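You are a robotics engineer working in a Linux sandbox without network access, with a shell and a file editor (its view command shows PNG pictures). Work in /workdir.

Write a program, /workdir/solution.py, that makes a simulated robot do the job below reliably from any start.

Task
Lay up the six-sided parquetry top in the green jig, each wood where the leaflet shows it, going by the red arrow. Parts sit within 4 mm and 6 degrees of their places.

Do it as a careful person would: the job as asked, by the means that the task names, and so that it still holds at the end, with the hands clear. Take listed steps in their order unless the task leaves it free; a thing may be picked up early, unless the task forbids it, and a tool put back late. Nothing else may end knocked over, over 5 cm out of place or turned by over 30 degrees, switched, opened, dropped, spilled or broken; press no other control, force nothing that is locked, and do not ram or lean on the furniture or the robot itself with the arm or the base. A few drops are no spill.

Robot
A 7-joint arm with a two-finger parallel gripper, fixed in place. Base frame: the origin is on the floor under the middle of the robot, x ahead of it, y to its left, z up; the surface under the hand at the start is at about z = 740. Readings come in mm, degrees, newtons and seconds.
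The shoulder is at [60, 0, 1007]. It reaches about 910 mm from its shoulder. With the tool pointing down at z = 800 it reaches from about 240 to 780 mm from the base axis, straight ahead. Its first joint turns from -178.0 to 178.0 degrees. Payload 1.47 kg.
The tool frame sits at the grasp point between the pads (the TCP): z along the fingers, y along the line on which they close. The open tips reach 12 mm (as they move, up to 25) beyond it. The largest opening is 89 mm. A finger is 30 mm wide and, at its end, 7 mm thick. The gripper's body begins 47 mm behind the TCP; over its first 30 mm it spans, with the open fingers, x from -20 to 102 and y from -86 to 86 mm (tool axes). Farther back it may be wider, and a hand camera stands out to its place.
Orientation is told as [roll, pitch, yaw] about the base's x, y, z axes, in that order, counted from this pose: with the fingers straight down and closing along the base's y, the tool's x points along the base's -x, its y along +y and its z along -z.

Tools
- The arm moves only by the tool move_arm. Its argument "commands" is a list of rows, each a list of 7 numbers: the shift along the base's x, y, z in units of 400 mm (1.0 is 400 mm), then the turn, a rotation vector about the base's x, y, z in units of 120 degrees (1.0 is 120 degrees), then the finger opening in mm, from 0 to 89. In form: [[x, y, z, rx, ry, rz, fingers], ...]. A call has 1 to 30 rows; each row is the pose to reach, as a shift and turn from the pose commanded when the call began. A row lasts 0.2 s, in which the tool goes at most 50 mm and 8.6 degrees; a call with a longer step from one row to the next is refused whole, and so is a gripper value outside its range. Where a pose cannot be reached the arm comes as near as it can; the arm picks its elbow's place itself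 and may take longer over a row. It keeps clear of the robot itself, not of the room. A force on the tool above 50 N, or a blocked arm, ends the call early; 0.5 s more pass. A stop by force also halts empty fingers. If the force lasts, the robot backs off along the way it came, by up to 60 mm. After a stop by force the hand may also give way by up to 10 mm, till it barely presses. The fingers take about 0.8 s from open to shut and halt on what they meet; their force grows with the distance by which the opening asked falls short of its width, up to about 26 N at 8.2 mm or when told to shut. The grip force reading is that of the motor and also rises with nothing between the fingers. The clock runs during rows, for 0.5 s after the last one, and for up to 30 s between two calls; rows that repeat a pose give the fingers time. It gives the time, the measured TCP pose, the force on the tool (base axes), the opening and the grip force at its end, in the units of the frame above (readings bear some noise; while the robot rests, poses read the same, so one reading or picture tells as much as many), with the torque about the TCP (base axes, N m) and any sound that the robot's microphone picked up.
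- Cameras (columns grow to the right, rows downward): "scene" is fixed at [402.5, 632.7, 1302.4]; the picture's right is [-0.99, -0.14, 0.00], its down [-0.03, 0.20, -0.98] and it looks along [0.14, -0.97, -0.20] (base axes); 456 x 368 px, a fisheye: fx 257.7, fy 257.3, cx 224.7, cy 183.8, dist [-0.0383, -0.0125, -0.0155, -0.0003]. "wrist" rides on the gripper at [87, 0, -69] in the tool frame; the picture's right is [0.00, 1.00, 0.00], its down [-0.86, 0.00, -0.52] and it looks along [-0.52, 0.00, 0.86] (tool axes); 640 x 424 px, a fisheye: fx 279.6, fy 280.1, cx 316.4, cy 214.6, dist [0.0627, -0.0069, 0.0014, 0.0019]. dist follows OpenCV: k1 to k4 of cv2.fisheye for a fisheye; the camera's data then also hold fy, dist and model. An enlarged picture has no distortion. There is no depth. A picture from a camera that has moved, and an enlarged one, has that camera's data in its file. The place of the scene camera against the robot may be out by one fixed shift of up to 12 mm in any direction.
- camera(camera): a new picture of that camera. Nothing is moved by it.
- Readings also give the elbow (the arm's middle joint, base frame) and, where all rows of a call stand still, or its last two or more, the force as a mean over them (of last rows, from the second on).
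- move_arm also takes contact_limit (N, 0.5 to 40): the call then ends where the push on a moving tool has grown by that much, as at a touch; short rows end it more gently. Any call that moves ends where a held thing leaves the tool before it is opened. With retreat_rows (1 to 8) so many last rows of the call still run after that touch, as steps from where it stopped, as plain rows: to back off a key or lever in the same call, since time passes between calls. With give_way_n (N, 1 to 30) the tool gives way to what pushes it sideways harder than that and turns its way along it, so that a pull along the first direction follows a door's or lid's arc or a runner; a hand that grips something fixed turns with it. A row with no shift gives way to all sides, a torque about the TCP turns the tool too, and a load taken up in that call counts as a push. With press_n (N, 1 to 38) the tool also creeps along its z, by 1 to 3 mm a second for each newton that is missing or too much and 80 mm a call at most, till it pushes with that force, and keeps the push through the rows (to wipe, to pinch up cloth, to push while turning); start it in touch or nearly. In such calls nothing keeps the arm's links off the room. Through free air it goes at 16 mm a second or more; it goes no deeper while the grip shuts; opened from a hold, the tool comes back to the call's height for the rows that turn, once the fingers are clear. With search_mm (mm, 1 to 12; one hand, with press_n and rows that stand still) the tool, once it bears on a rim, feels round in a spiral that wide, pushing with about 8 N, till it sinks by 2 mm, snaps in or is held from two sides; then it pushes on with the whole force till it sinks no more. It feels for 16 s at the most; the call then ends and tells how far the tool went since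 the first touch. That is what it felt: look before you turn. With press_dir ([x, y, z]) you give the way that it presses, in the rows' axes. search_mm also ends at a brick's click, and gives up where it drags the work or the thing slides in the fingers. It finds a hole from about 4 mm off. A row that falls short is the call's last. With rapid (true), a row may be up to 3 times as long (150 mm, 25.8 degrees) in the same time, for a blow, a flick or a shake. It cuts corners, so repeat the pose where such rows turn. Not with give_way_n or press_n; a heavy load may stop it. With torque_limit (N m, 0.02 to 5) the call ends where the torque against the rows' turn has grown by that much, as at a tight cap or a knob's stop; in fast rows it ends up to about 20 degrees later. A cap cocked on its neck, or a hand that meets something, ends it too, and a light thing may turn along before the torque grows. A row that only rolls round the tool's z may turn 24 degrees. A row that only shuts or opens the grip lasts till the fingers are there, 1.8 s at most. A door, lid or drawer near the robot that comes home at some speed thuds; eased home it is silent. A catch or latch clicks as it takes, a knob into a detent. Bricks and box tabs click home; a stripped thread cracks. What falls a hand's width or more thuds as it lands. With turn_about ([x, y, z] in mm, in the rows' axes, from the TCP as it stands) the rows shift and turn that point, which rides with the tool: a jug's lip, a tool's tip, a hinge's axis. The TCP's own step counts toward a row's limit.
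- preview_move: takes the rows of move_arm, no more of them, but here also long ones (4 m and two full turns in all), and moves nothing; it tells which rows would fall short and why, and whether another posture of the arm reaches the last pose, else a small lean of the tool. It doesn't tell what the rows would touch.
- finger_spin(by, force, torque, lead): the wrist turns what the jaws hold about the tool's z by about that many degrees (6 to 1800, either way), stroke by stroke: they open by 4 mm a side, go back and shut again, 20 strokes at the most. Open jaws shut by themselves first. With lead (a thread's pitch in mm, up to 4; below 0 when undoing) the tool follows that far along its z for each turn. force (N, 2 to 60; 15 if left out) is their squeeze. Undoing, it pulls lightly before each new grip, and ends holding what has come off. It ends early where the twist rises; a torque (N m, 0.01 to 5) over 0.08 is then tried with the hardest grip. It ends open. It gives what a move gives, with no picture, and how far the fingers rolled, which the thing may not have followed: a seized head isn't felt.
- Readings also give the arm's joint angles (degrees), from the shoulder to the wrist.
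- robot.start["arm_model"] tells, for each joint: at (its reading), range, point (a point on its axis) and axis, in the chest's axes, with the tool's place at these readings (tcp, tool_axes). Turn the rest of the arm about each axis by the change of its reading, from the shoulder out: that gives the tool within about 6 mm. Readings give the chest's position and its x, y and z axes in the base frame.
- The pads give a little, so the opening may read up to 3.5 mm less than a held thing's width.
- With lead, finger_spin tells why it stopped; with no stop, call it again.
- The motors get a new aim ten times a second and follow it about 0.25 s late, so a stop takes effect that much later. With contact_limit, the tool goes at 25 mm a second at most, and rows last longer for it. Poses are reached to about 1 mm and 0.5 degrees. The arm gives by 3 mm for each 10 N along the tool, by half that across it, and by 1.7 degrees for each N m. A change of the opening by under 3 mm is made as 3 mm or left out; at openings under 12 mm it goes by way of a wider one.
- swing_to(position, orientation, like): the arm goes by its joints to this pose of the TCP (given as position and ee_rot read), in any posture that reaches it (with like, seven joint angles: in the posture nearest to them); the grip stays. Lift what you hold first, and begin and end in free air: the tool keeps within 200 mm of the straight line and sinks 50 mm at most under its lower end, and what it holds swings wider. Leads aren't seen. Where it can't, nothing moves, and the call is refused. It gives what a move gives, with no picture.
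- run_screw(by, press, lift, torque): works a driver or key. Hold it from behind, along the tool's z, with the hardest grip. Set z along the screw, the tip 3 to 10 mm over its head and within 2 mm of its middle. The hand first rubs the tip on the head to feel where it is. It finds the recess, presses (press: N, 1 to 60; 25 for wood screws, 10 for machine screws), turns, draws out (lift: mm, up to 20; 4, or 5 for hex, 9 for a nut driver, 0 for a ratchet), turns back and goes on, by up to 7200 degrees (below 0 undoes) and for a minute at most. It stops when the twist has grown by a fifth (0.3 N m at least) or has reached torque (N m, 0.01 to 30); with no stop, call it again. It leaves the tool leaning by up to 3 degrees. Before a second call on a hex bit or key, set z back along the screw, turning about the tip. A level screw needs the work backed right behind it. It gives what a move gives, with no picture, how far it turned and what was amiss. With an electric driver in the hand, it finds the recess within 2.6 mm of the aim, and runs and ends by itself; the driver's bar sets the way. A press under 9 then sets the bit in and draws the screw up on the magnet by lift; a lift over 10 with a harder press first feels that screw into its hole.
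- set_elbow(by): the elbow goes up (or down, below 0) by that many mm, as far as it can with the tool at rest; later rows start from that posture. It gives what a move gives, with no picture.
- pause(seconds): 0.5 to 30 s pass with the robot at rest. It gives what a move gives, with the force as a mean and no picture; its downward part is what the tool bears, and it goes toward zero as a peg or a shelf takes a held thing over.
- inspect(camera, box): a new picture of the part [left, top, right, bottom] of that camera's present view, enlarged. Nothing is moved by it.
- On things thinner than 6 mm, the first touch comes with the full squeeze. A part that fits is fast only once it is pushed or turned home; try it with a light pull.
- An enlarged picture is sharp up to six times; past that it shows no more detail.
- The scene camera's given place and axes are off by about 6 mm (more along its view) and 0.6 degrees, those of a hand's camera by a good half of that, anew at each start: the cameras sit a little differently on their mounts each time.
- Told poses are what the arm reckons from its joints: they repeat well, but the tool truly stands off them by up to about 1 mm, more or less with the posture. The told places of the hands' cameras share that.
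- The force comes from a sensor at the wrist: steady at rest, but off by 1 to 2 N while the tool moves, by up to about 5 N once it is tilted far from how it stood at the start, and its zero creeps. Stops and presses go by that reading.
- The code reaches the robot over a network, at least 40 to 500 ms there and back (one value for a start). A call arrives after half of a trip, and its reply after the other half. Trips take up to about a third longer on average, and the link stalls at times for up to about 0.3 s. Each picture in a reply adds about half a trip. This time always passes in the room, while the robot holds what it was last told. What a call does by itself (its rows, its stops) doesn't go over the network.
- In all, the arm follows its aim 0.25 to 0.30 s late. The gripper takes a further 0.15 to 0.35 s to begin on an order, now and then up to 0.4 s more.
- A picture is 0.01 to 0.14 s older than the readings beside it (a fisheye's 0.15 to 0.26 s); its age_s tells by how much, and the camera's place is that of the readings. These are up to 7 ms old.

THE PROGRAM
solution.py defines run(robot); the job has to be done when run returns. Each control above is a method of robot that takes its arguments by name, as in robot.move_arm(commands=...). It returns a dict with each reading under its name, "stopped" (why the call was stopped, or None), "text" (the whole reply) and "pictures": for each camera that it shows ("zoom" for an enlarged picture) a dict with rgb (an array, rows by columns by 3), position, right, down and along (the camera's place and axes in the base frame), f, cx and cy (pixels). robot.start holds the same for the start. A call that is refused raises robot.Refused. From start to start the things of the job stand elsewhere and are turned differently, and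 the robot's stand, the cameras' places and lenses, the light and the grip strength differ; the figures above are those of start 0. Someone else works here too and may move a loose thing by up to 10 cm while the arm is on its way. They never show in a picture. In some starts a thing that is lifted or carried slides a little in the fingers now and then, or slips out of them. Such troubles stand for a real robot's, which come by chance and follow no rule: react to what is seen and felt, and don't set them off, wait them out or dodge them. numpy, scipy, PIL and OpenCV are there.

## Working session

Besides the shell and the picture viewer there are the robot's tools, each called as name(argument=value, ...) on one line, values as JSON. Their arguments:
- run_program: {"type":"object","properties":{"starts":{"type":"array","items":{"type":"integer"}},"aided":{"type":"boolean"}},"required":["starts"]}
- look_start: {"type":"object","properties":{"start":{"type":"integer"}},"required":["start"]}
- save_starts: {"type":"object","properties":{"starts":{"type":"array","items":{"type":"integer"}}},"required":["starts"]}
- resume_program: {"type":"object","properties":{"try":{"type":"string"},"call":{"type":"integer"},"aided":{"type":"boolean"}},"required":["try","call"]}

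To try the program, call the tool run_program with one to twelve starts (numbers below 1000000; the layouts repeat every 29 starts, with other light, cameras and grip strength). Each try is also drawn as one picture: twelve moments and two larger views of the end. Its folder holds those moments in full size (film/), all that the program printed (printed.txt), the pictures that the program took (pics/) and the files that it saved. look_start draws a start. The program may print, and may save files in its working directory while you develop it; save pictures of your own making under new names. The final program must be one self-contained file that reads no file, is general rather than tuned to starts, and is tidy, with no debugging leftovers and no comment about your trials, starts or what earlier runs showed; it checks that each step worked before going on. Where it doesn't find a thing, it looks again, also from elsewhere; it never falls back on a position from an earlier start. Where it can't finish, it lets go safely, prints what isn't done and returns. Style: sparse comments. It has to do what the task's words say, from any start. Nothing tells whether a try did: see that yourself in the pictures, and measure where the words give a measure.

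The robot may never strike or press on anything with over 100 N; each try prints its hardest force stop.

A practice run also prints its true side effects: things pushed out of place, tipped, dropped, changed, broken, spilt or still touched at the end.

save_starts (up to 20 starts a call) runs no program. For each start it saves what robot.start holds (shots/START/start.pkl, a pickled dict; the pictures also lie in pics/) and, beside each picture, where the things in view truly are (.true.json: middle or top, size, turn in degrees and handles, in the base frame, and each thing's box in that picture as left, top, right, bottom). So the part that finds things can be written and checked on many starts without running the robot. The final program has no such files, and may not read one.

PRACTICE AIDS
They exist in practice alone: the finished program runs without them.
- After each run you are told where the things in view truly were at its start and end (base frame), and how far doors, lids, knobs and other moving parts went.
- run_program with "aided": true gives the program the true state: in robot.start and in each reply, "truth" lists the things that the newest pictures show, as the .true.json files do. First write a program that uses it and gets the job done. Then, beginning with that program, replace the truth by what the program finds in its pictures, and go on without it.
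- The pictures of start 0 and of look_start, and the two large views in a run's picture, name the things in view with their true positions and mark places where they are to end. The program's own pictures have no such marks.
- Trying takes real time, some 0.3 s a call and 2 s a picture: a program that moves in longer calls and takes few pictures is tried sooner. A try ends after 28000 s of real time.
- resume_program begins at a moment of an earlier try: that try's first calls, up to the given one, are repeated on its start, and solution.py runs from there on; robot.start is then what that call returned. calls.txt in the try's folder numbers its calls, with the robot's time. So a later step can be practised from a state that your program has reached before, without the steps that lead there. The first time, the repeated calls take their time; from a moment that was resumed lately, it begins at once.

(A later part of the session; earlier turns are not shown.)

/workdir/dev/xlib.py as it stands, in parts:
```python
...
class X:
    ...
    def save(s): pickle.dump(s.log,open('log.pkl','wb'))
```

View /tmp/a.png

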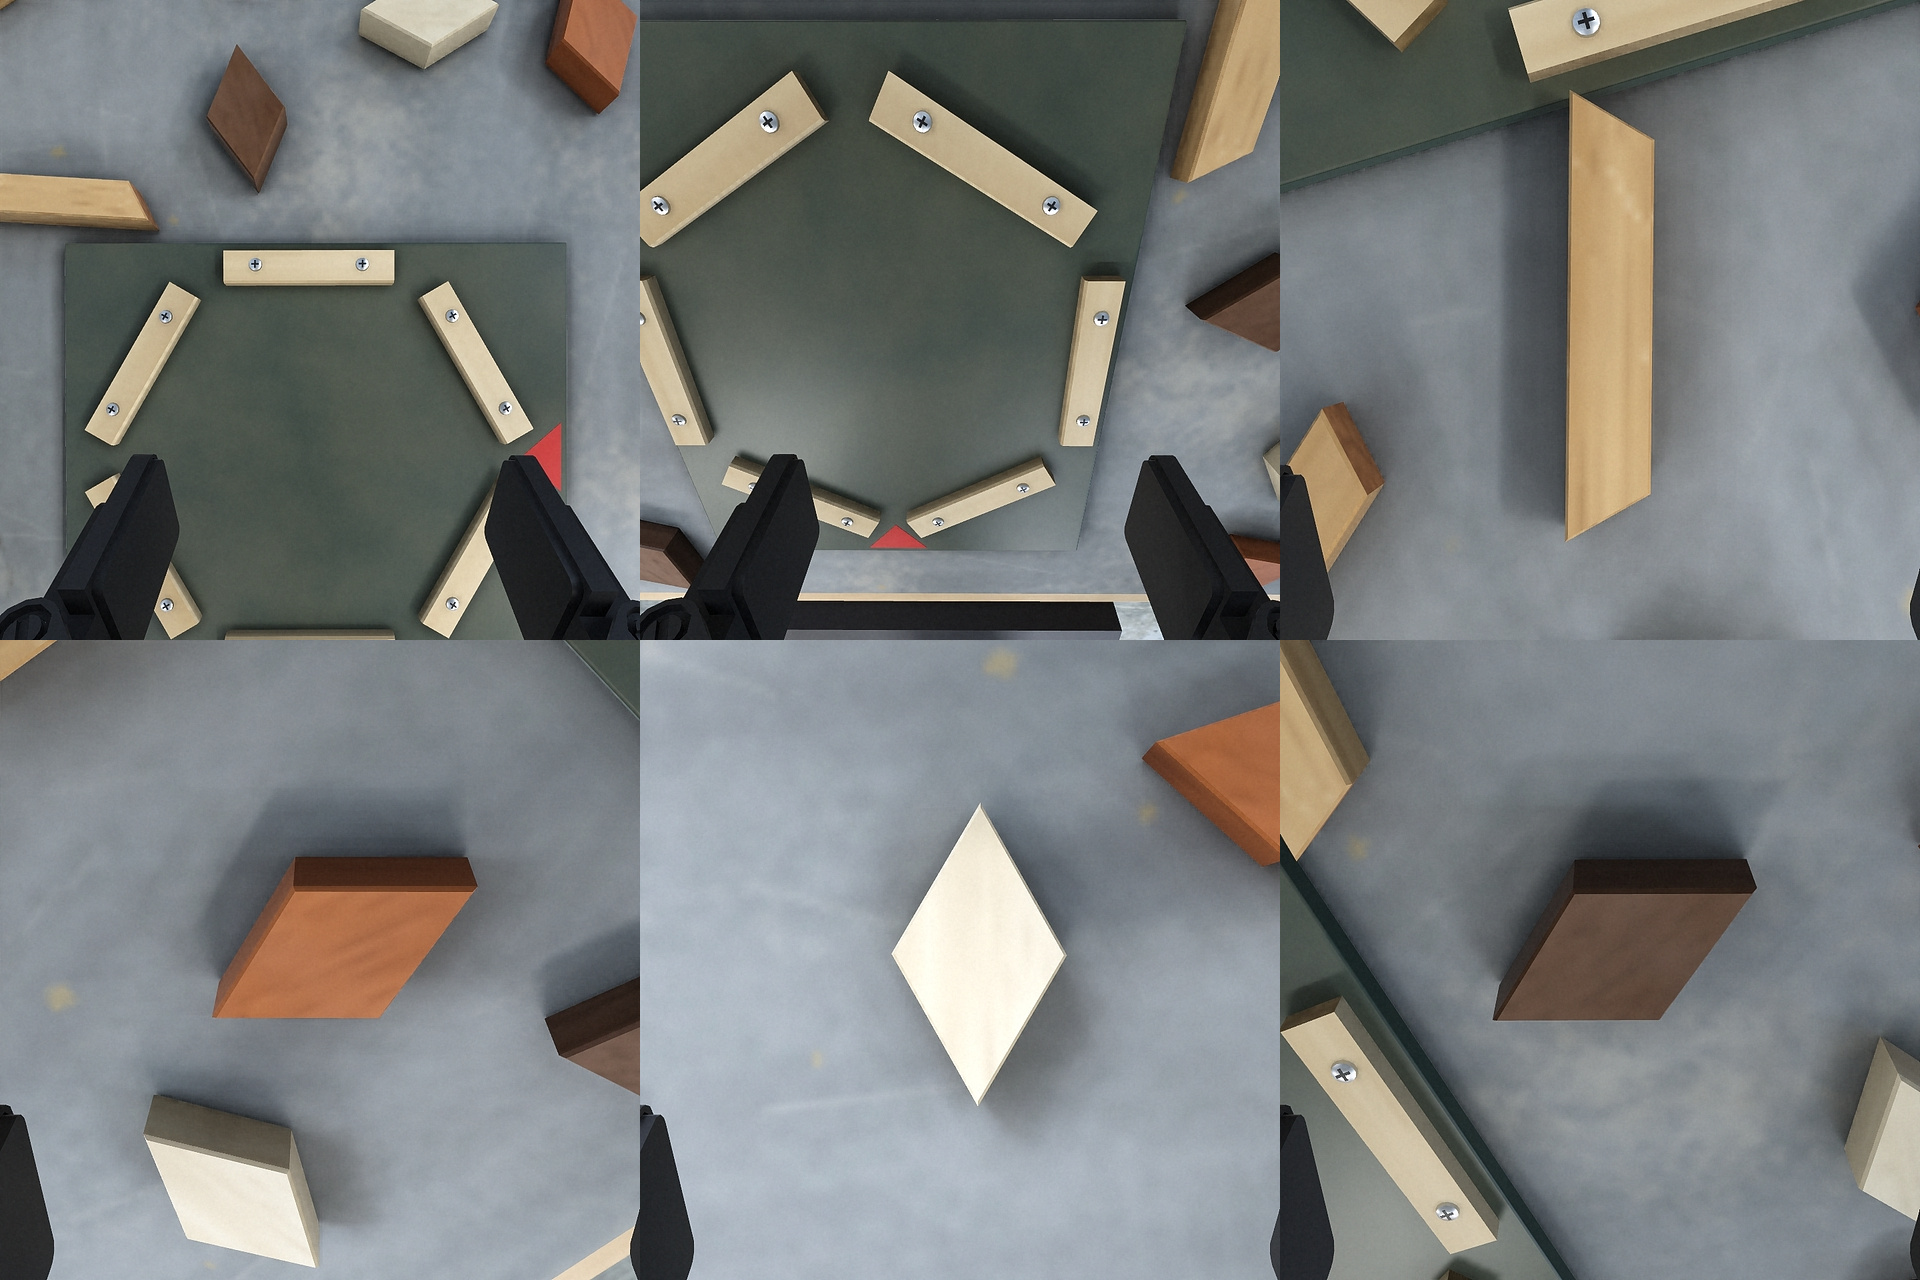

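```bash
cd /workdir; cat > dev/meas.py <<'EOF'
import cv2,numpy as np,pickle,sys
from scipy.spatial.transform import Rotation as Rot
from scipy.optimize import least_squares
L=pickle.load(open('runs/006_start14/log.pkl','rb'))
def cam(p,c):
    A=np.array([p['right'],p['down'],p['along']]).T; U,_,V=np.linalg.svd(A);A=U@V
    return p['position']+A@c[:3],A@Rot.from_rotvec(c[3:6],degrees=True).as_matrix()
def proj(p,c,P):
    o,A=cam(p,c);q=(P-o)@A
    return q[...,:2]/q[...,2:]*p['f']*(1+(c[6] if len(c)>6 else 0))+[p['cx'],p['cy']]
def samp(im,uv): return cv2.remap(im,uv[...,0].astype('f4'),uv[...,1].astype('f4'),cv2.INTER_LINEAR)
if __name__=='__main__':
  def screws(x):
    out=[]
    for k in range(6):
        a=np.radians(30+60*k+x[2]);n=np.array([np.cos(a),np.sin(a)]);t=np.array([-n[1],n[0]])
        for s in(-1,1): out.append([*(x[:2]+n*x[4]+t*s*x[5]),x[3]])
    return np.array(out)
  x=np.array([420,3,0,760,113,28.5]);c=np.zeros(7)
  for it in range(3):
    obs=[]
    for i,l in enumerate(L[:9]):
        p=l['pic'];im=p['rgb'].astype('f4')
        y=im[...,0]-im[...,2]
        wood=(y>25).astype('u1')
        n,lab,st,cen=cv2.connectedComponentsWithStats(1-wood)
        uv=proj(p,c,screws(x))
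        for j in range(1,n):
            if 40<st[j,4]<700:
                d=np.linalg.norm(uv-cen[j],axis=1)
                if d.min()<(25 if it==0 else 4): obs.append((i,d.argmin(),cen[j]))
    def res(v): 
        S=screws(v[:6]); return np.concatenate([proj(L[i]['pic'],v[6:],S[j])-u for i,j,u in obs])
    r=least_squares(res,np.r_[x,c],loss='soft_l1');x,c=r.x[:6],r.x[6:]
    print(len(obs),x.round(2),c.round(3),r.fun.std())
  for i in range(9):
    e=r.fun.reshape(-1,2)[[o[0]==i for o in obs]];print(i,e.mean(0).round(2),e.std(0).round(2))
  np.save('/tmp/c.npy',np.r_[x,c])
  rows=[]
  for i in (0,1,2,5,6,7):
    row=[]
    for k in range(6):
        a=np.radians(30+60*k+x[2]);n=np.array([np.cos(a),np.sin(a)]);t=np.array([-n[1],n[0]])
        T,N=np.meshgrid(np.arange(20,50,.1),np.arange(95,125,.1))
        P=np.dstack([x[:2]+T[...,None]*t+N[...,None]*n,T*0+x[3]-.5])
        im=samp(L[i]['pic']['rgb'],proj(L[i]['pic'],c,P))[:,:,::-1].copy()
        im[::50,:15]=(0,0,255);im[:15,::50]=(0,0,255)
        row.append(im)
    rows.append(np.hstack(row))
  cv2.imwrite('/tmp/a.png',np.vstack(rows[:1]+rows[3:5]))
EOF
python3 dev/meas.py
```

```text
1 [420.09   2.64  -0.77 759.97 112.9   28.86] [ 0.375  0.044 -0.005 -0.226  1.831 -0.739 -0.059] 1.0545075326717779e-05
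1 [420.09   2.64  -0.77 759.97 112.9   28.86] [ 0.375  0.044 -0.005 -0.226  1.831 -0.739 -0.059] 6.80046326806405e-07
1 [420.09   2.64  -0.77 759.97 112.9   28.86] [ 0.375  0.044 -0.005 -0.226  1.831 -0.739 -0.059] 6.80046326806405e-07
0 [nan nan] [nan nan]
1 [nan nan] [nan nan]
2 [nan nan] [nan nan]
3 [nan nan] [nan nan]
4 [nan nan] [nan nan]
5 [nan nan] [nan nan]
6 [nan nan] [nan nan]
7 [nan nan] [nan nan]
8 [-0. -0.] [0. 0.]/workdir/dev/meas.py:37: RuntimeWarning: Mean of empty slice.
  e=r.fun.reshape(-1,2)[[o[0]==i for o in obs]];print(i,e.mean(0).round(2),e.std(0).round(2))
numpy/_core/_methods.py:136: RuntimeWarning: invalid value encountered in divide
  ret = um.true_divide(
numpy/_core/_methods.py:222: RuntimeWarning: Degrees of freedom <= 0 for slice
  ret = _var(a, axis=axis, dtype=dtype, out=out, ddof=ddof,
numpy/_core/_methods.py:180: RuntimeWarning: invalid value encountered in divide
  arrmean = um.true_divide(arrmean, div, out=arrmean,
numpy/_core/_methods.py:211: RuntimeWarning: invalid value encountered in divide
  ret = um.true_divide(
```

View /tmp/a.png

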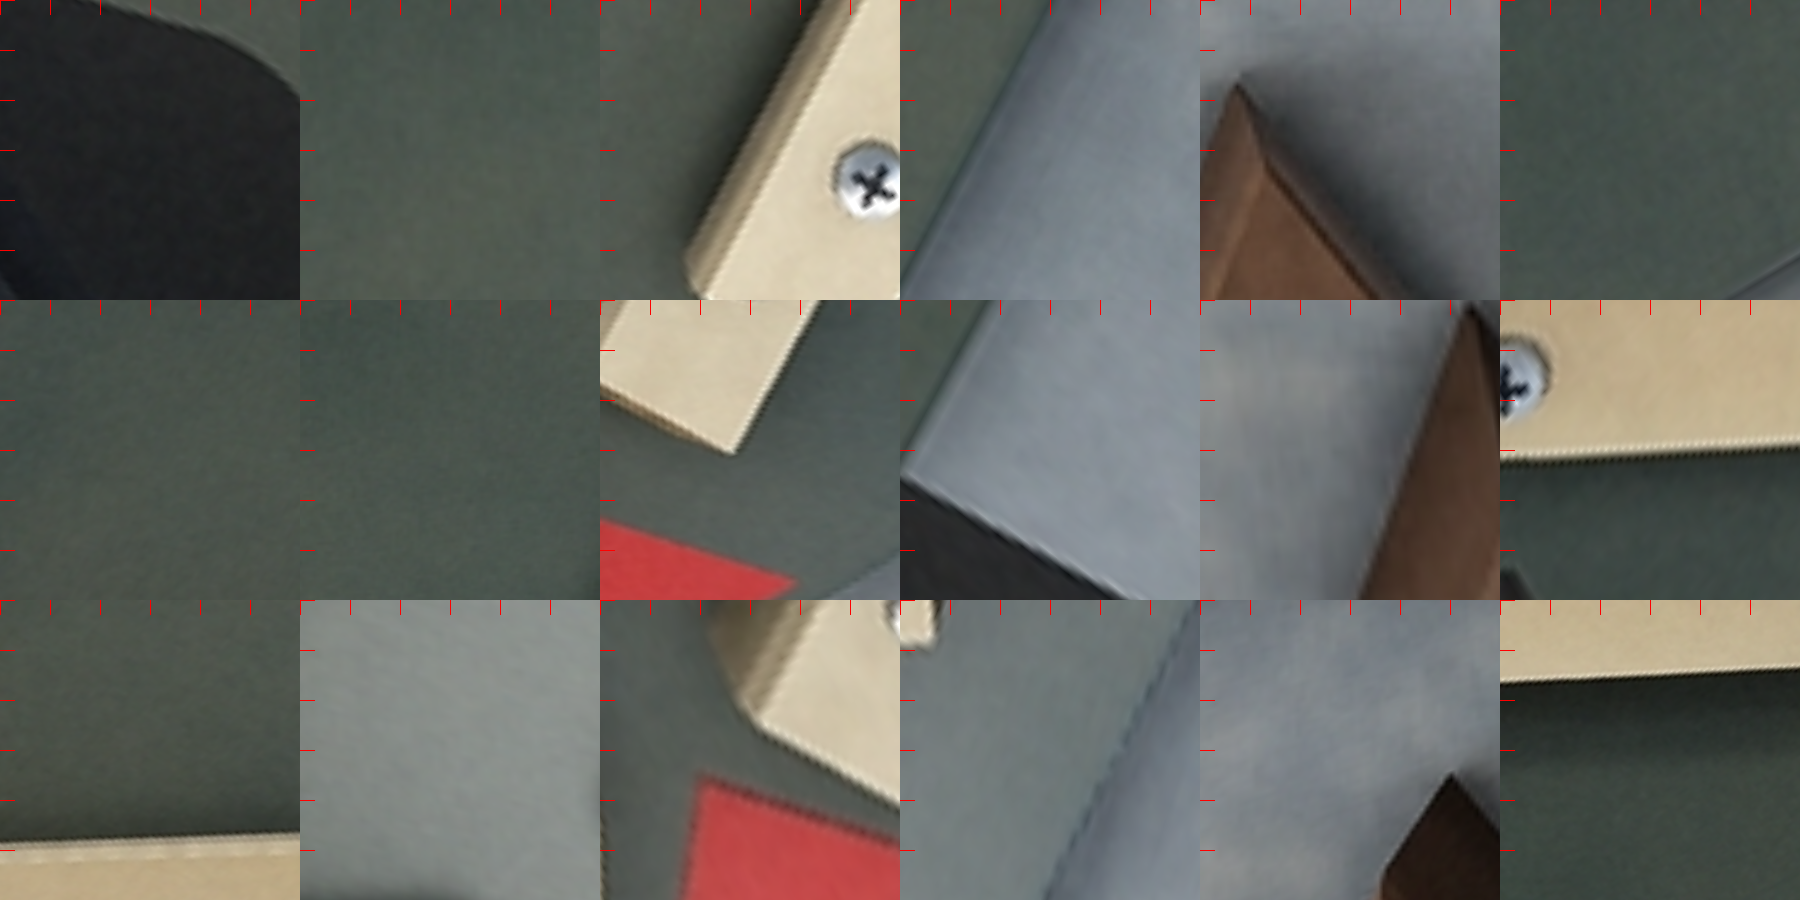

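```bash
cd /workdir; sed -i 's/x=np.array(\[420,3,0/x=np.array([421,46,0/; s/760,113,28.5/760,104,28.5/; s/np.arange(95,125,.1)/np.arange(85,115,.1)/' dev/meas.py; python3 dev/meas.py
```

```text
97 [ 4.2466e+02  4.9540e+01 -2.2000e-01  7.5727e+02  1.1270e+02  3.0700e+01] [-2.2650e+00 -7.8000e-02 -1.3722e+01  1.3000e-02 -2.3400e-01  4.9000e-02
 -2.0000e-03] 1.0484223566014281
94 [ 4.2475e+02  4.9920e+01 -2.7000e-01  7.5758e+02  1.1352e+02  3.0930e+01] [-2.2980e+00  3.1200e-01 -1.3506e+01  8.9000e-02 -2.3100e-01  9.3000e-02
 -1.2000e-02] 0.7866641152779462
94 [ 4.2475e+02  4.9920e+01 -2.7000e-01  7.5758e+02  1.1352e+02  3.0930e+01] [-2.2980e+00  3.1200e-01 -1.3506e+01  8.9000e-02 -2.3100e-01  9.3000e-02
 -1.2000e-02] 0.7866641152779462
0 [-0.39  0.07] [0.18 0.21]
1 [0.08 0.61] [0.35 0.29]
2 [0.12 0.2 ] [0.27 0.25]
3 [0.88 0.22] [0.48 0.45]
4 [-1.97 -1.36] [0.28 0.35]
5 [0.25 0.55] [0.68 0.66]
6 [ 0.21 -0.31] [0.28 0.33]
7 [-0.3   0.02] [0.23 0.22]
8 [ 0.3  -0.13] [0.23 0.45]
```

View /tmp/a.png

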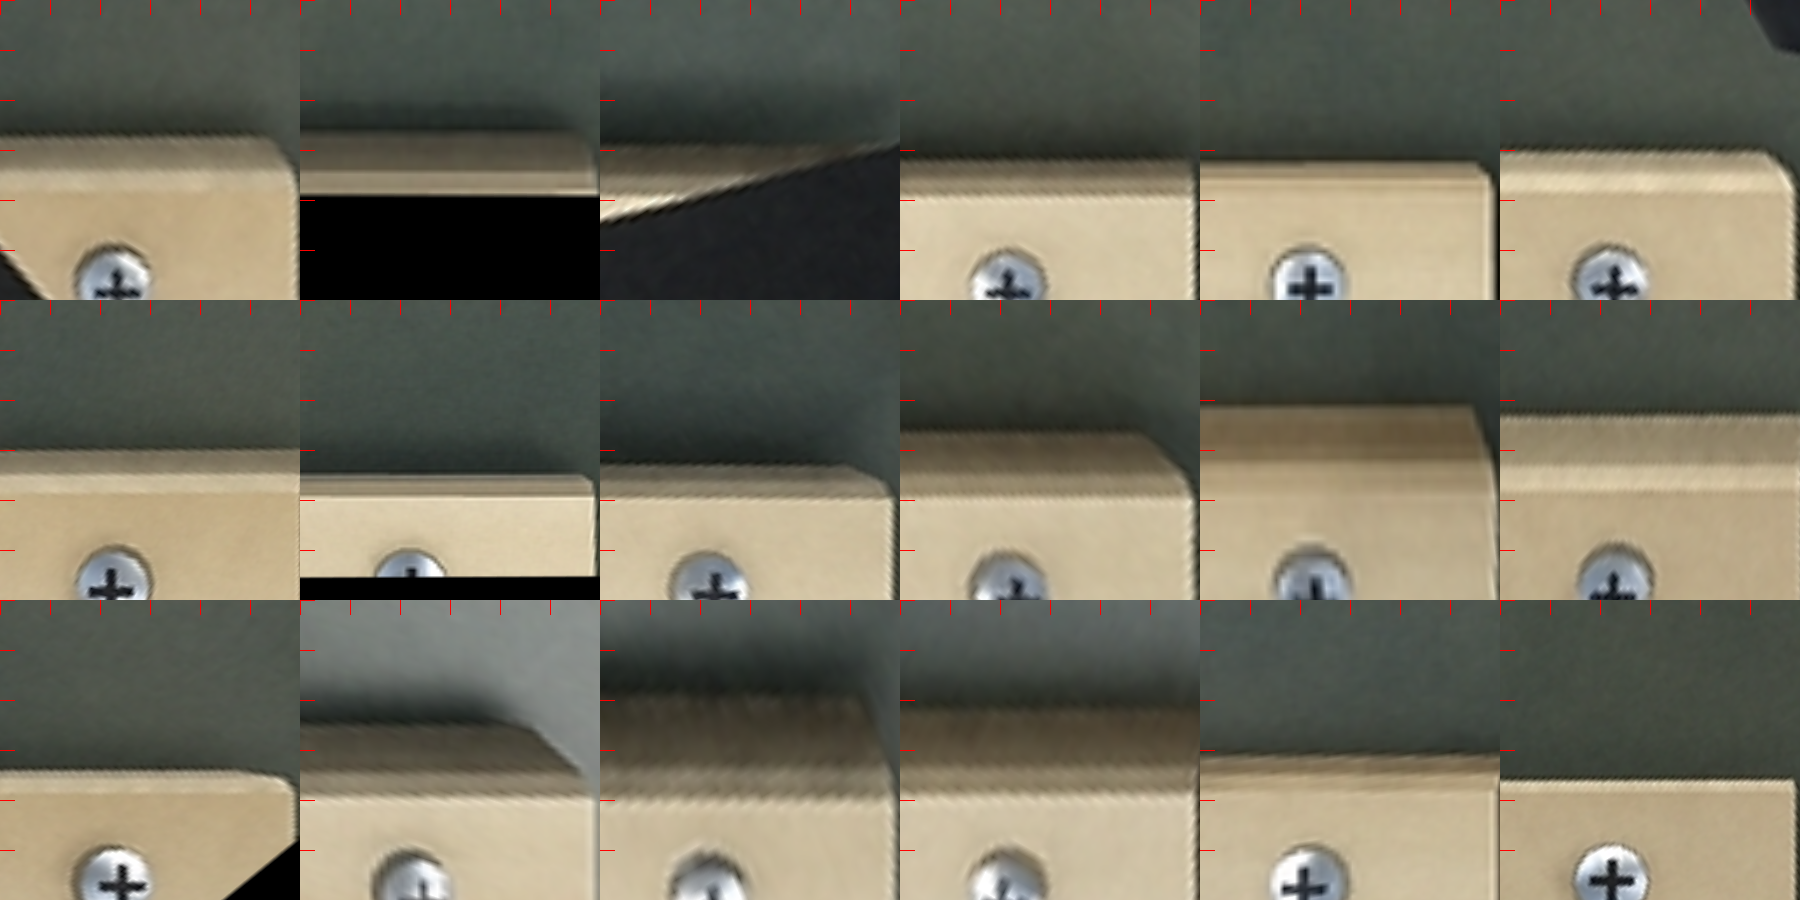

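```bash
cd /workdir; mkdir -p src; cat > src/00_head.py <<'EOF'
"""Lays up the six-sided parquetry top in the green jig, following the leaflet.

Lengths are in mm, angles in degrees, and poses are 4 x 4 matrices in the base frame.
"""
import itertools
import math

import cv2
import numpy as np
from scipy.optimize import least_squares
from scipy.spatial.transform import Rotation

TABLE_Z = 740.0
THICK = 20.0
CHAMFER = 0.8

# The jig's frame: origin in the middle of the board's top, x the way the arrow points.
BOARD_THICK = 8.0
BOARD_X = (-147.0, 139.0)
BOARD_Y = 128.0
FENCE_IN, FENCE_OUT, FENCE_HALF, FENCE_HIGH, FENCE_BEVEL = 100.8, 120.8, 48.3, 9.0, 2.0
ARROW_X = -138.0

WOODS = ("maple", "cherry", "walnut")


class Trouble(Exception):
    """A step did not work out."""


# ---------------------------------------------------------------- geometry

def unit(angle):
    return np.array([math.cos(math.radians(angle)), math.sin(math.radians(angle)), 0.0])


def heading(vector):
    return math.degrees(math.atan2(vector[1], vector[0]))


def wrap(angle, period=360.0):
    return (angle + period / 2) % period - period / 2


def frame(place=(0, 0, 0), turn=(0, 0, 0)):
    pose = np.eye(4)
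    pose[:3, :3] = cv2.Rodrigues(np.radians(np.asarray(turn, float)))[0]
    pose[:3, 3] = place
    return pose


def level(place, yaw):
    return frame(place, (0, 0, yaw))


def inverse(pose):
    return np.linalg.inv(pose)


def apply(pose, points):
    return np.asarray(points, float) @ pose[:3, :3].T + pose[:3, 3]


def raised(pose, by):
    return frame((0, 0, by)) @ pose


def yaw_of(pose):
    return heading(pose[:, 0])


def turn_between(first, second):
    return Rotation.from_matrix(second[:3, :3] @ first[:3, :3].T).as_rotvec(degrees=True)


def distance(first, second):
    return float(np.linalg.norm(first[:2, 3] - second[:2, 3]))


def grid(xs, ys, z=0.0):
    x, y = np.meshgrid(xs, ys)
    return np.dstack([x, y, np.full(x.shape, z)])


def spread(start, end, spacing, margin=0.0):
    start, end = np.asarray(start, float), np.asarray(end, float)
    length = np.linalg.norm(end - start)
    count = max(1, round((length - 2 * margin) / spacing))
    along = margin + (np.arange(count) + 0.5) * (length - 2 * margin) / count
    return start + along[:, None] * (end - start) / length


def tip_reach(width):
    """How far the finger tips stand beyond the TCP at this opening."""
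    return float(np.interp(width, [0, 22, 38, 50, 60, 75, 89], [24.2, 25.2, 24.4, 22.9, 21.0, 17.1, 12.3]))


EOF
cat > src/10_view.py <<'EOF'
# ---------------------------------------------------------------- pictures

class View:
    """A wrist picture, with the camera's pose corrected by the error of its mount."""

    def __init__(self, picture, tool, width, mount):
        self.rgb = np.asarray(picture["rgb"], np.float32)
        self.focal = np.array([picture["f"], picture.get("fy", picture["f"])])
        self.centre = np.array([picture["cx"], picture["cy"]])
        self.fisheye = picture["dist"] if picture.get("model") == "fisheye" else None
        self.told = frame(picture["position"])
        axes = np.column_stack([picture["right"], picture["down"], picture["along"]])
        self.told[:3, :3] = Rotation.from_matrix(axes).as_matrix()
        self.pose = self.told @ mount
        self.tool, self.width = tool, width

    @property
    def eye(self):
        return self.pose[:3, 3]

    def project(self, points):
        local = (points - self.eye) @ self.pose[:3, :3]
        flat = local[..., :2] / np.maximum(local[..., 2:], 1e-3)
        if self.fisheye is not None:
            radius = np.linalg.norm(flat, axis=-1, keepdims=True) + 1e-9
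            angle = np.arctan(radius)
            flat = flat * angle * np.polyval([*self.fisheye[::-1], 1.0], angle ** 2) / radius
        return flat * self.focal + self.centre

    def shows(self, points, border=3):
        """Which points lie in the picture and are not behind the hand."""
        pixels = self.project(points)
        size = np.array(self.rgb.shape[1::-1])
        seen = ((pixels > border) & (pixels < size - 1 - border)).all(-1)
        if self.fisheye is not None:
            seen &= np.linalg.norm(pixels - self.centre, axis=-1) < 0.5 * size[0]
        to_tool = inverse(self.tool)
        eye, local = apply(to_tool, self.eye), apply(to_tool, points)
        for x in (18.0, 0.0, -18.0):
            share = (eye[0] - x) / np.maximum(eye[0] - local[..., 0], 1e-3)
            out = np.abs(eye[1] + share * (local[..., 1] - eye[1])) - self.width / 2
            back = tip_reach(self.width) - eye[2] - share * (local[..., 2] - eye[2])
            finger = (back > -2.5) & (out > -1.5) & (out < 11 + 0.25 * back)
            links = (back > 34) & (out > -1.5 - 1.2 * (back - 34)) & (out < 50 + 0.3 * back)
            seen &= ~((share < 1) & (finger | links | (back > 56)))
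        return seen

    def colours(self, points):
        return sample(self.rgb, self.project(points))


def sample(image, pixels):
    flat = np.clip(pixels, -9, 9999).reshape(-1, 2).astype(np.float32)
    padded = np.resize(flat, (-(-len(flat) // 512), 512, 2))
    values = cv2.remap(image, padded, None, cv2.INTER_LINEAR, borderMode=cv2.BORDER_REPLICATE)
    return values.reshape(-1, *image.shape[2:])[:len(flat)].reshape(pixels.shape[:-1] + image.shape[2:])


def warmth(rgb):
    return np.log((rgb[..., 0] + 12) / (rgb[..., 2] + 12))


def redness(rgb):
    return np.log((rgb[..., 0] + 12) / (rgb[..., 1] + 12))


def lightness(rgb):
    return np.log(rgb.mean(-1) + 12)


EOF
cat > src/20_jig.py <<'EOF'
# ---------------------------------------------------------------- the jig

FENCE_ANGLES = range(30, 360, 60)


def fence_mask(yaw, cell, half, grow):
    points = grid(*[np.arange(-half, half + 1) * cell] * 2)
    mask = np.zeros(points.shape[:2], bool)
    for angle in FENCE_ANGLES:
        out, along = points @ unit(yaw + angle), points @ unit(yaw + angle + 90)
        mask |= (out > FENCE_IN - grow) & (out < FENCE_OUT + grow) & (abs(along) < FENCE_HALF + grow)
    return mask


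def spot_jig(view, table_z):
    """The rough pose of the empty jig, by its ring of fences and its red arrow, or None."""
    cell, half = 4.0, 36
    span = np.arange(-640, 640, cell)
    points = grid(view.eye[0] + span, view.eye[1] + span, table_z + BOARD_THICK + FENCE_HIGH)
    rgb, seen = view.colours(points), view.shows(points)
    pale = lightness(rgb) + 2 * warmth(rgb) - 2 * abs(redness(rgb))
    ridges = cv2.morphologyEx(pale, cv2.MORPH_TOPHAT, cv2.getStructuringElement(cv2.MORPH_ELLIPSE, (11, 11)))
    ridges = np.clip(ridges / 0.5, 0, 1) * seen
    best = (0.0, None, None)
    for yaw in range(0, 60, 3):
        fences = fence_mask(yaw, cell, half, 0)
        around = fence_mask(yaw, cell, half, 14) & ~fence_mask(yaw, cell, half, 4)
        match = cv2.filter2D(ridges, -1, fences / fences.sum() - around / around.sum())
        _, score, _, (column, row) = cv2.minMaxLoc(match)
        if score > best[0]:
            best = (score, points[row, column] - (0, 0, FENCE_HIGH), yaw)
    score, place, yaw = best
    if score < 0.4:
        return None
    patch = grid(ARROW_X + np.arange(-12, 13, 2), np.arange(-12, 13, 2))
    poses = [level(place, yaw + 60 * k) for k in range(6)]
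    red = []
    for pose in poses:
        rgb = view.colours(apply(pose, patch))
        red.append(np.mean((redness(rgb) > 0.5) & (warmth(rgb) < 1.3 * redness(rgb))))
    return poses[int(np.argmax(red))] if max(red) > 0.1 else None


EOF
cat > dev/load.py <<'EOF'
import glob,pickle,json,sys,time
for _f in sorted(glob.glob('/workdir/src/*.py')): exec(compile(open(_f).read(),_f,'exec'))
np.set_printoptions(suppress=True,precision=2,linewidth=170)
def tp(r):
    T=frame(r['position']);T[:3,:3]=Rotation.from_euler('xyz',r['ee_rot'],degrees=True).as_matrix()@np.diag([-1.,1,-1]);return T
def start_view(i):
    s=pickle.load(open(f'/workdir/shots/{i}/start.pkl','rb'))
    return View(s['pictures']['wrist'],tp(s),s['gripper_width'],np.eye(4))
def truth(i):
    T={}
    for c in ['scene','wrist']:
        for t in json.load(open(f'/workdir/shots/{i%29}/pics/000_{c}.true.json'))['things']: T[(t['name'],tuple(t['centre']))]=t
    return list(T.values())
def tile(ims,n,path='/tmp/a.png',scale=1):
    h=max(i.shape[0] for i in ims);w=max(i.shape[1] for i in ims)
    ims=[np.pad(np.clip(i,0,255).astype('u1'),((0,h-i.shape[0]),(0,w-i.shape[1]),(0,0))) for i in ims]
    while len(ims)%n: ims.append(ims[0]*0)
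    im=np.vstack([np.hstack(ims[i:i+n]) for i in range(0,len(ims),n)])[:,:,::-1]
    cv2.imwrite(path,cv2.resize(im,None,fx=scale,fy=scale,interpolation=cv2.INTER_AREA if scale<1 else cv2.INTER_CUBIC))
EOF
cat > dev/t1.py <<'EOF'
exec(open('/workdir/dev/load.py').read())
ims=[];allp=[]
for i in range(29):
    v=start_view(i);J=spot_jig(v,740)
    if J is None: print(i,None);continue
    P=apply(inverse(J),[t['centre'] for t in truth(i)]);allp.append(P)
    print(i,J[:2,3],round(yaw_of(J)),'shoulder',apply(inverse(J),[60,0,0])[:2].round(),P.min(0)[:2].round(),P.max(0)[:2].round())
    G=apply(J,grid(np.arange(-300,700,3),np.arange(-750,750,3),-8)).transpose(1,0,2)[::-1,::-1]
    ims.append(v.colours(G)*(.5+.5*v.shows(G))[...,None])
tile(ims[:12],3)
EOF
time python3 dev/t1.py
```

```text
0 [476.9  51.9] 0 shoulder [-417.  -52.] [-176. -455.] [259. 463.]
1 [468.5  44.4] 0 shoulder [-408.  -44.] [-142. -477.] [280. 451.]
2 None
3 [474.  -49.5] 0 shoulder [-414.   50.] [-159. -426.] [235. 394.]
4 [473.4   5.6] 0 shoulder [-413.   -6.] [-176. -517.] [338. 360.]
5 [445.1 305.3] 45 shoulder [-488.   56.] [-188. -424.] [254. 443.]
6 [436.5 300.2] 45 shoulder [-478.   54.] [-168. -367.] [224. 481.]
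7 [399.2 338.2] 45 shoulder [-479.    1.] [-172. -494.] [305. 446.]
8 [406.4 333.6] 45 shoulder [-481.    9.] [-190. -461.] [219. 505.]
9 [484.  -45.8] 0 shoulder [-424.   46.] [-189. -464.] [214. 437.]
10 [428.1 -99.5] 0 shoulder [-368.  100.] [-179. -468.] [198. 448.]
11 [422.8  -4.3] 0 shoulder [-363.    4.] [-155. -436.] [239. 443.]
12 [472.4  47.8] 0 shoulder [-412.  -48.] [-180. -430.] [275. 474.]
13 None
14 [425.   49.3] 0 shoulder [-365.  -49.] [-162. -476.] [179. 465.]
15 [466.1 -56.2] 0 shoulder [-406.   56.] [-148. -489.] [284. 444.]
16 [468.9 100.6] 0 shoulder [-409. -101.] [-198. -463.] [234. 435.]
17 [472.5 101.6] 0 shoulder [-412. -102.] [-148. -489.] [234. 472.]
18 None
19 [573.4 104.7] 0 shoulder [-513. -105.] [-170. -389.] [238. 420.]
20 [423.3  -7.9] 0 shoulder [-363.    8.] [-174. -448.] [231. 421.]
21 [ 473.1 -150.9] 0 shoulder [-413.  151.] [-180. -413.] [244. 417.]
22 [525.4 101.5] 0 shoulder [-465. -102.] [-182. -434.] [283. 434.]
23 [422.7 295.1] 0 shoulder [-363. -295.] [-182. -455.] [327. 384.]
24 [443.3 371.1] 45 shoulder [-533.    9.] [-166. -447.] [203. 436.]
25 [467.   55.1] 0 shoulder [-407.  -55.] [-192. -485.] [259. 396.]
26 [446.1 367.2] 45 shoulder [-533.   13.] [-149. -423.] [254. 428.]
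27 [420.4  99.5] 0 shoulder [-360. -100.] [-169. -366.] [258. 406.]
28 [370.1 367.1] 45 shoulder [-479.  -40.] [-195. -387.] [194. 481.]
real	0m4.793s
user	0m4.382s
sys	0m0.427s
```

View /tmp/a.png

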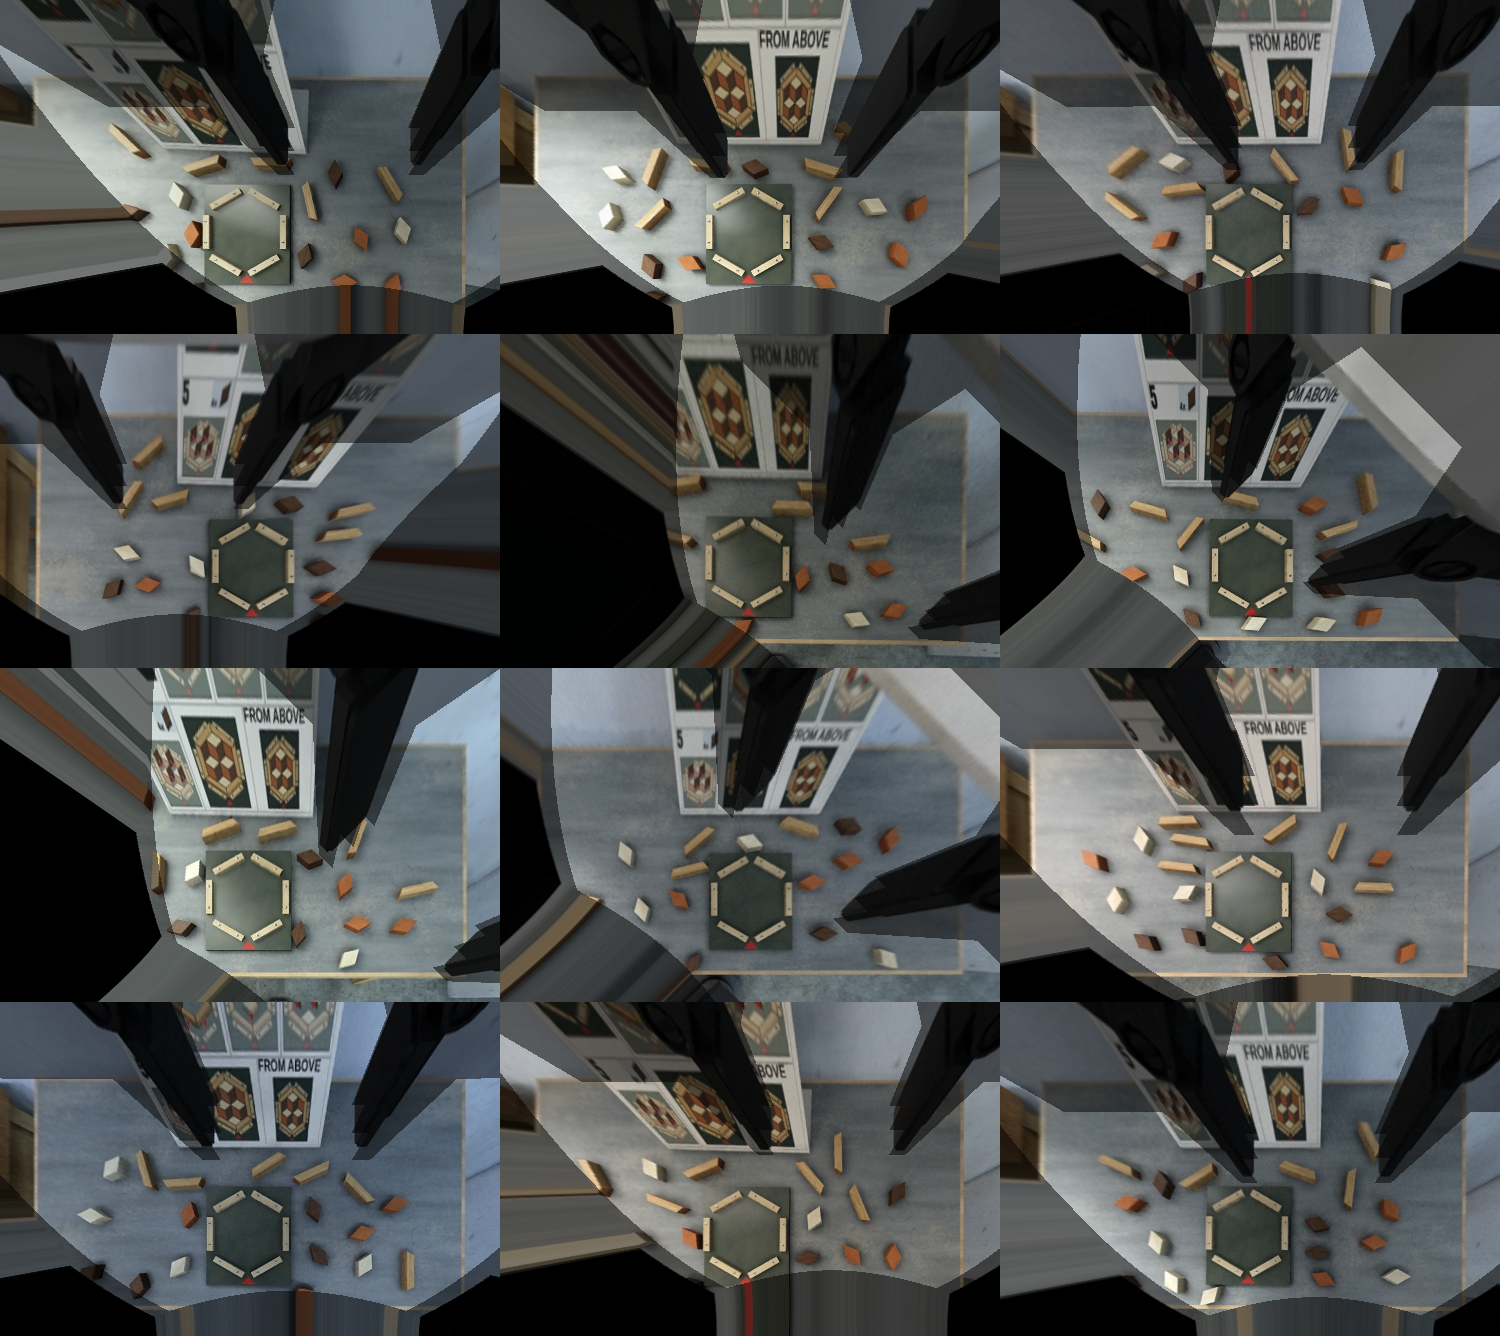

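```bash
cd /workdir; cat > src/50_arm.py <<'EOF'
# ---------------------------------------------------------------- the arm

FLIP = np.diag([-1.0, 1.0, -1.0, 1.0])


def hand(place, yaw, tilt=0.0):
    """A tool pose whose camera looks along yaw; a tilt turns the camera's view downward."""
    return level(place, yaw) @ frame(turn=(0, tilt, 0)) @ FLIP


def yaw_and_lean(pose):
    upright = (pose @ FLIP)[:3, :3]
    _, _, z, w = Rotation.from_matrix(upright).as_quat()
    yaw = wrap(2 * math.degrees(math.atan2(z, w)))
    return yaw, Rotation.from_matrix(level((0, 0, 0), -yaw)[:3, :3] @ upright).as_rotvec(degrees=True)


class Arm:
    """Moves the tool to absolute poses and keeps the latest readings."""

    def __init__(self, robot):
        self.robot = robot
        self.mount = np.eye(4)
        start = robot.start
        self.shoulder = (np.array(start["chest position"])
                         + np.array(start["arm_model"]["point"][1]) @ np.array(start["chest axes"]))
        self.note(start)
        self.aim, self.opening = self.pose, min(self.width, 89.0)
        self.first_view = View(start["pictures"]["wrist"], self.pose, self.width, self.mount)
        self.told_camera = inverse(self.pose) @ self.first_view.told

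    def note(self, reply):
        self.reply = reply
        self.pose = frame(reply["position"])
        self.pose[:3, :3] = Rotation.from_euler("xyz", reply["ee_rot"], degrees=True).as_matrix()
        self.pose = self.pose @ FLIP
        self.width = reply["gripper_width"]
        self.force = np.array(reply["wrist_force"])

    def bearing(self, pose):
        return heading(pose[:3, 3] - self.shoulder)

    def radius(self, pose):
        return float(np.linalg.norm(pose[:2, 3] - self.shoulder[:2]))

    def wrist(self, pose):
        """About where the last joint stands at this pose."""
        return wrap(180 + self.bearing(pose) - yaw_and_lean(pose)[0])

    def line(self, start, goal, step):
        """Poses from start to goal, turning the way round that the last joint allows."""
        (yaw, lean), (_, goal_lean) = yaw_and_lean(start), yaw_and_lean(goal)
        turn = wrap(self.bearing(goal) - self.bearing(start)) + self.wrist(start) - self.wrist(goal)
        shift = goal[:3, 3] - start[:3, 3]
        swing = math.hypot(turn, np.linalg.norm(goal_lean - lean))
        count = max(1, math.ceil(max(np.linalg.norm(shift) / step, swing / 7.2)))
        return [level(start[:3, 3] + s * shift, yaw + s * turn) @ frame(turn=lean + s * (goal_lean - lean)) @ FLIP
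                for s in np.arange(1, count + 1) / count]

    def rows(self, poses):
        return [[float(v) for v in (*(pose[:3, 3] - self.aim[:3, 3]) / 400,
                                    *turn_between(self.aim, pose) / 120, self.opening)] for pose in poses]

    def follow(self, poses, **options):
        """Runs through the poses; True if nothing stopped the arm."""
        for first in range(0, len(poses), 24):
            part = poses[first:first + 24]
            self.note(self.robot.move_arm(commands=self.rows(part), **options))
            if self.reply["stopped"]:
                self.aim = self.reached_on([self.aim] + part)
                return False
            self.aim = part[-1]
        return True

    def reached_on(self, poses):
        options = []
        for start, end in zip(poses, poses[1:]):
            shift, turn = end[:3, 3] - start[:3, 3], turn_between(start, end)
            for share in np.linspace(0, 1, 21):
                pose = frame(turn=share * turn) @ start
                pose[:3, 3] = start[:3, 3] + share * shift
                options.append(pose)
        nearest = min(options, key=self.off)
        return nearest if self.off(nearest) < 3 else self.pose

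    def off(self, pose):
        return math.hypot(np.linalg.norm(pose[:3, 3] - self.pose[:3, 3]),
                          2 * np.linalg.norm(turn_between(self.pose, pose)))

    def move(self, *goals, step=40.0, opening=None, rest=0, **options):
        if opening is not None:
            self.opening = opening
        poses = [self.aim]
        for goal in goals:
            poses += self.line(poses[-1], goal, step)
        return self.follow(poses[1:] + poses[-1:] * rest, **options)

    def grip(self, opening):
        self.opening = opening
        self.follow([self.aim] * 2)

    def swing(self, goal):
        """Goes there by the joints, into the posture with the elbow up."""
        turn = Rotation.from_matrix((goal @ FLIP)[:3, :3]).as_euler("xyz", degrees=True)
        self.note(self.robot.swing_to(position=goal[:3, 3].tolist(), orientation=turn.tolist(),
                                      like=[self.bearing(goal), -15, 0, 115, 0, 80, self.wrist(goal)]))
        self.aim = goal if self.off(goal) < 3 else self.pose

    def eye_at(self, eye, yaw, tilt):
        pose = hand((0, 0, 0), yaw, tilt)
        pose[:3, 3] = eye - (pose @ self.told_camera @ self.mount)[:3, 3]
        return pose

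    def look(self, points=None):
        """A wrist picture: the whole view, or an enlargement that holds these points."""
        if points is None:
            picture = self.robot.camera(camera="wrist")["pictures"]["wrist"]
        else:
            sight = self.first_view
            pixels = sight.project(apply(sight.pose @ inverse(self.pose @ self.told_camera @ self.mount), points))
            size = np.array(sight.rgb.shape[1::-1])
            low = np.clip(pixels.min(0), sight.centre - 205, size - 60).clip(0)
            high = np.clip(pixels.max(0), low + 50, np.minimum(size, sight.centre + 205))
            picture = self.robot.inspect(camera="wrist", box=[int(v) for v in (*low, *high)])["pictures"]["zoom"]
        return View(picture, self.pose, self.width, self.mount)


EOF
cat > dev/rec.py <<'EOF'


import pickle as _pk, time as _time
class _Rec:
    def __init__(s, robot):
        s.r=robot; s.start=robot.start; s.Refused=robot.Refused; s.n=0
        s.f=open('log.txt','w'); s.p=open('calls.pkl','wb'); _pk.dump(('start',{},robot.start),s.p)
    def __getattr__(s,name):
        def call(**k):
            s.n+=1
            try: r=getattr(s.r,name)(**k)
            except s.Refused as e:
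                dbg('REFUSED',name,e); _pk.dump((name,k,str(e)),s.p); raise
            q=dict(r); q['pictures']={c:dict(p,rgb=cv2.imencode('.jpg',p['rgb'],[cv2.IMWRITE_JPEG_QUALITY,97,cv2.IMWRITE_JPEG_SAMPLING_FACTOR,cv2.IMWRITE_JPEG_SAMPLING_FACTOR_444])[1]) for c,p in r.get('pictures',{}).items()}
            _pk.dump((name,k,q),s.p); s.p.flush()
            if 'position' in r:
                print('   ',s.n,name,len(k.get('commands',[])),{a:b for a,b in k.items() if a not in('commands','position','orientation','like')} or '',r['time_s'],r['position'],r['ee_rot'],'F',r['wrist_force'],'T',r['torque'],'w',r['gripper_width'],r['grasp_force'],'q',[round(v) for v in r['joint angles']],(r['stopped'] or '')[:110],file=s.f,flush=True)
            else: print('   ',s.n,name,k.get('box',''),r['text'][:200] if name=='preview_move' else '',file=s.f,flush=True)
            return r
        return call
def dbg(*a):
    print(f'#{_R.n}',*[np.round(x,2).tolist() if isinstance(x,(np.ndarray,float,np.floating)) else x for x in a],file=_R.f,flush=True)
def keep(tag,**k):
    _pk.dump(('keep',dict(k,tag=tag,n=_R.n),None),_R.p)
_run=run
def run(robot):
    global _R
    _R=_Rec(robot); t=_time.time()
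    _run(_R)
    dbg('END real',_time.time()-t,'cpu',_time.process_time())
EOF
cat > dev/x1.py <<'EOF'
def run(robot):
    arm=Arm(robot)
    J=spot_jig(arm.first_view,740)
    az=arm.bearing(J) if J is not None else 20
    arm.swing(hand(arm.shoulder+unit(az)*380+(0,0,60),az+180))
    arm.move(arm.eye_at(arm.shoulder+unit(az)*480+(0,0,130),az+180,20),rest=1)
    J=spot_jig(arm.look(),740); dbg(J[:3,3],yaw_of(J)); az=arm.bearing(J)
    keep('jig',J=J)
    ring=apply(J,[unit(a)*135 for a in range(0,360,30)])
    for yaw,tilt,h,back,side in [(180,31,330,0,0),(180,31,190,0,0),(180,31,250,0,100),(180,31,250,0,-100),(180,0,170,70,0),(120,0,170,70,0),(60,0,170,70,0),(60,31,200,0,0),(240,0,170,70,0),(300,0,170,70,0),(300,31,200,0,0)]:
        y=az+yaw
        arm.move(arm.eye_at(J[:3,3]-unit(y)*back+unit(y+90)*side+(0,0,h),y,tilt),rest=1)
        arm.look(ring); keep('cal')
        if side==0 and yaw==180: arm.look(); keep('calf')
    y=yaw_of(J)+(30 if wrap(yaw_of(J)-az)>0 else -30)
    arm.move(arm.eye_at(apply(J,[40,-60,270]),y,-5),rest=1)
    arm.look(); keep('leaff')
    arm.look(apply(J,[[265,230,0],[265,-230,0],[400,230,240],[400,-230,240]])); keep('leaf')
    for x,y in [(0,-380),(150,-350),(60,-150),(60,150),(150,350),(0,380)]:
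        e=apply(J,[x,y,350]); d=e-arm.shoulder; r=np.linalg.norm(d[:2])
        if r>680: e[:2]=arm.shoulder[:2]+d[:2]*680/r
        arm.move(arm.eye_at(e,heading(d)+180,31),rest=1,opening=0)
        arm.look(); keep('survey')
EOF
cat src/*.py dev/x1.py dev/rec.py > solution.py
cat >> dev/load.py <<'EOF'
def load(run):
    out=[];f=open(glob.glob(f'/workdir/runs/{run}*/calls.pkl')[0],'rb');n=0;views={};last=None;v=None
    while True:
        try: name,k,r=pickle.load(f)
        except EOFError: break
        if name=='keep': k['view']=v;out.append(k);continue
        if name!='start': n+=1
        if isinstance(r,str): continue
        if 'position' in r: last=r
        for c,p in r.get('pictures',{}).items():
            if c=='scene': continue
            if name!='start': p=dict(p,rgb=cv2.imdecode(p['rgb'],1))
            v=Lazy(p,last,r.get('truth'));views[n]=v
    return out,views
class Lazy:
    def __init__(s,p,last,truth): s.p,s.last,s.truth=p,last,truth
    def __call__(s,mount=np.eye(4)): return View(s.p,tp(s.last),s.last['gripper_width'],mount)
def dbg(*a): print(*[np.round(x,2).tolist() if isinstance(x,(np.ndarray,float,np.floating)) else x for x in a])
def keep(*a,**k): pass
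EOF
df -h /workdir | tail -1
```

```text
/dev/vda        252G  1.5G   80G   2% /
```

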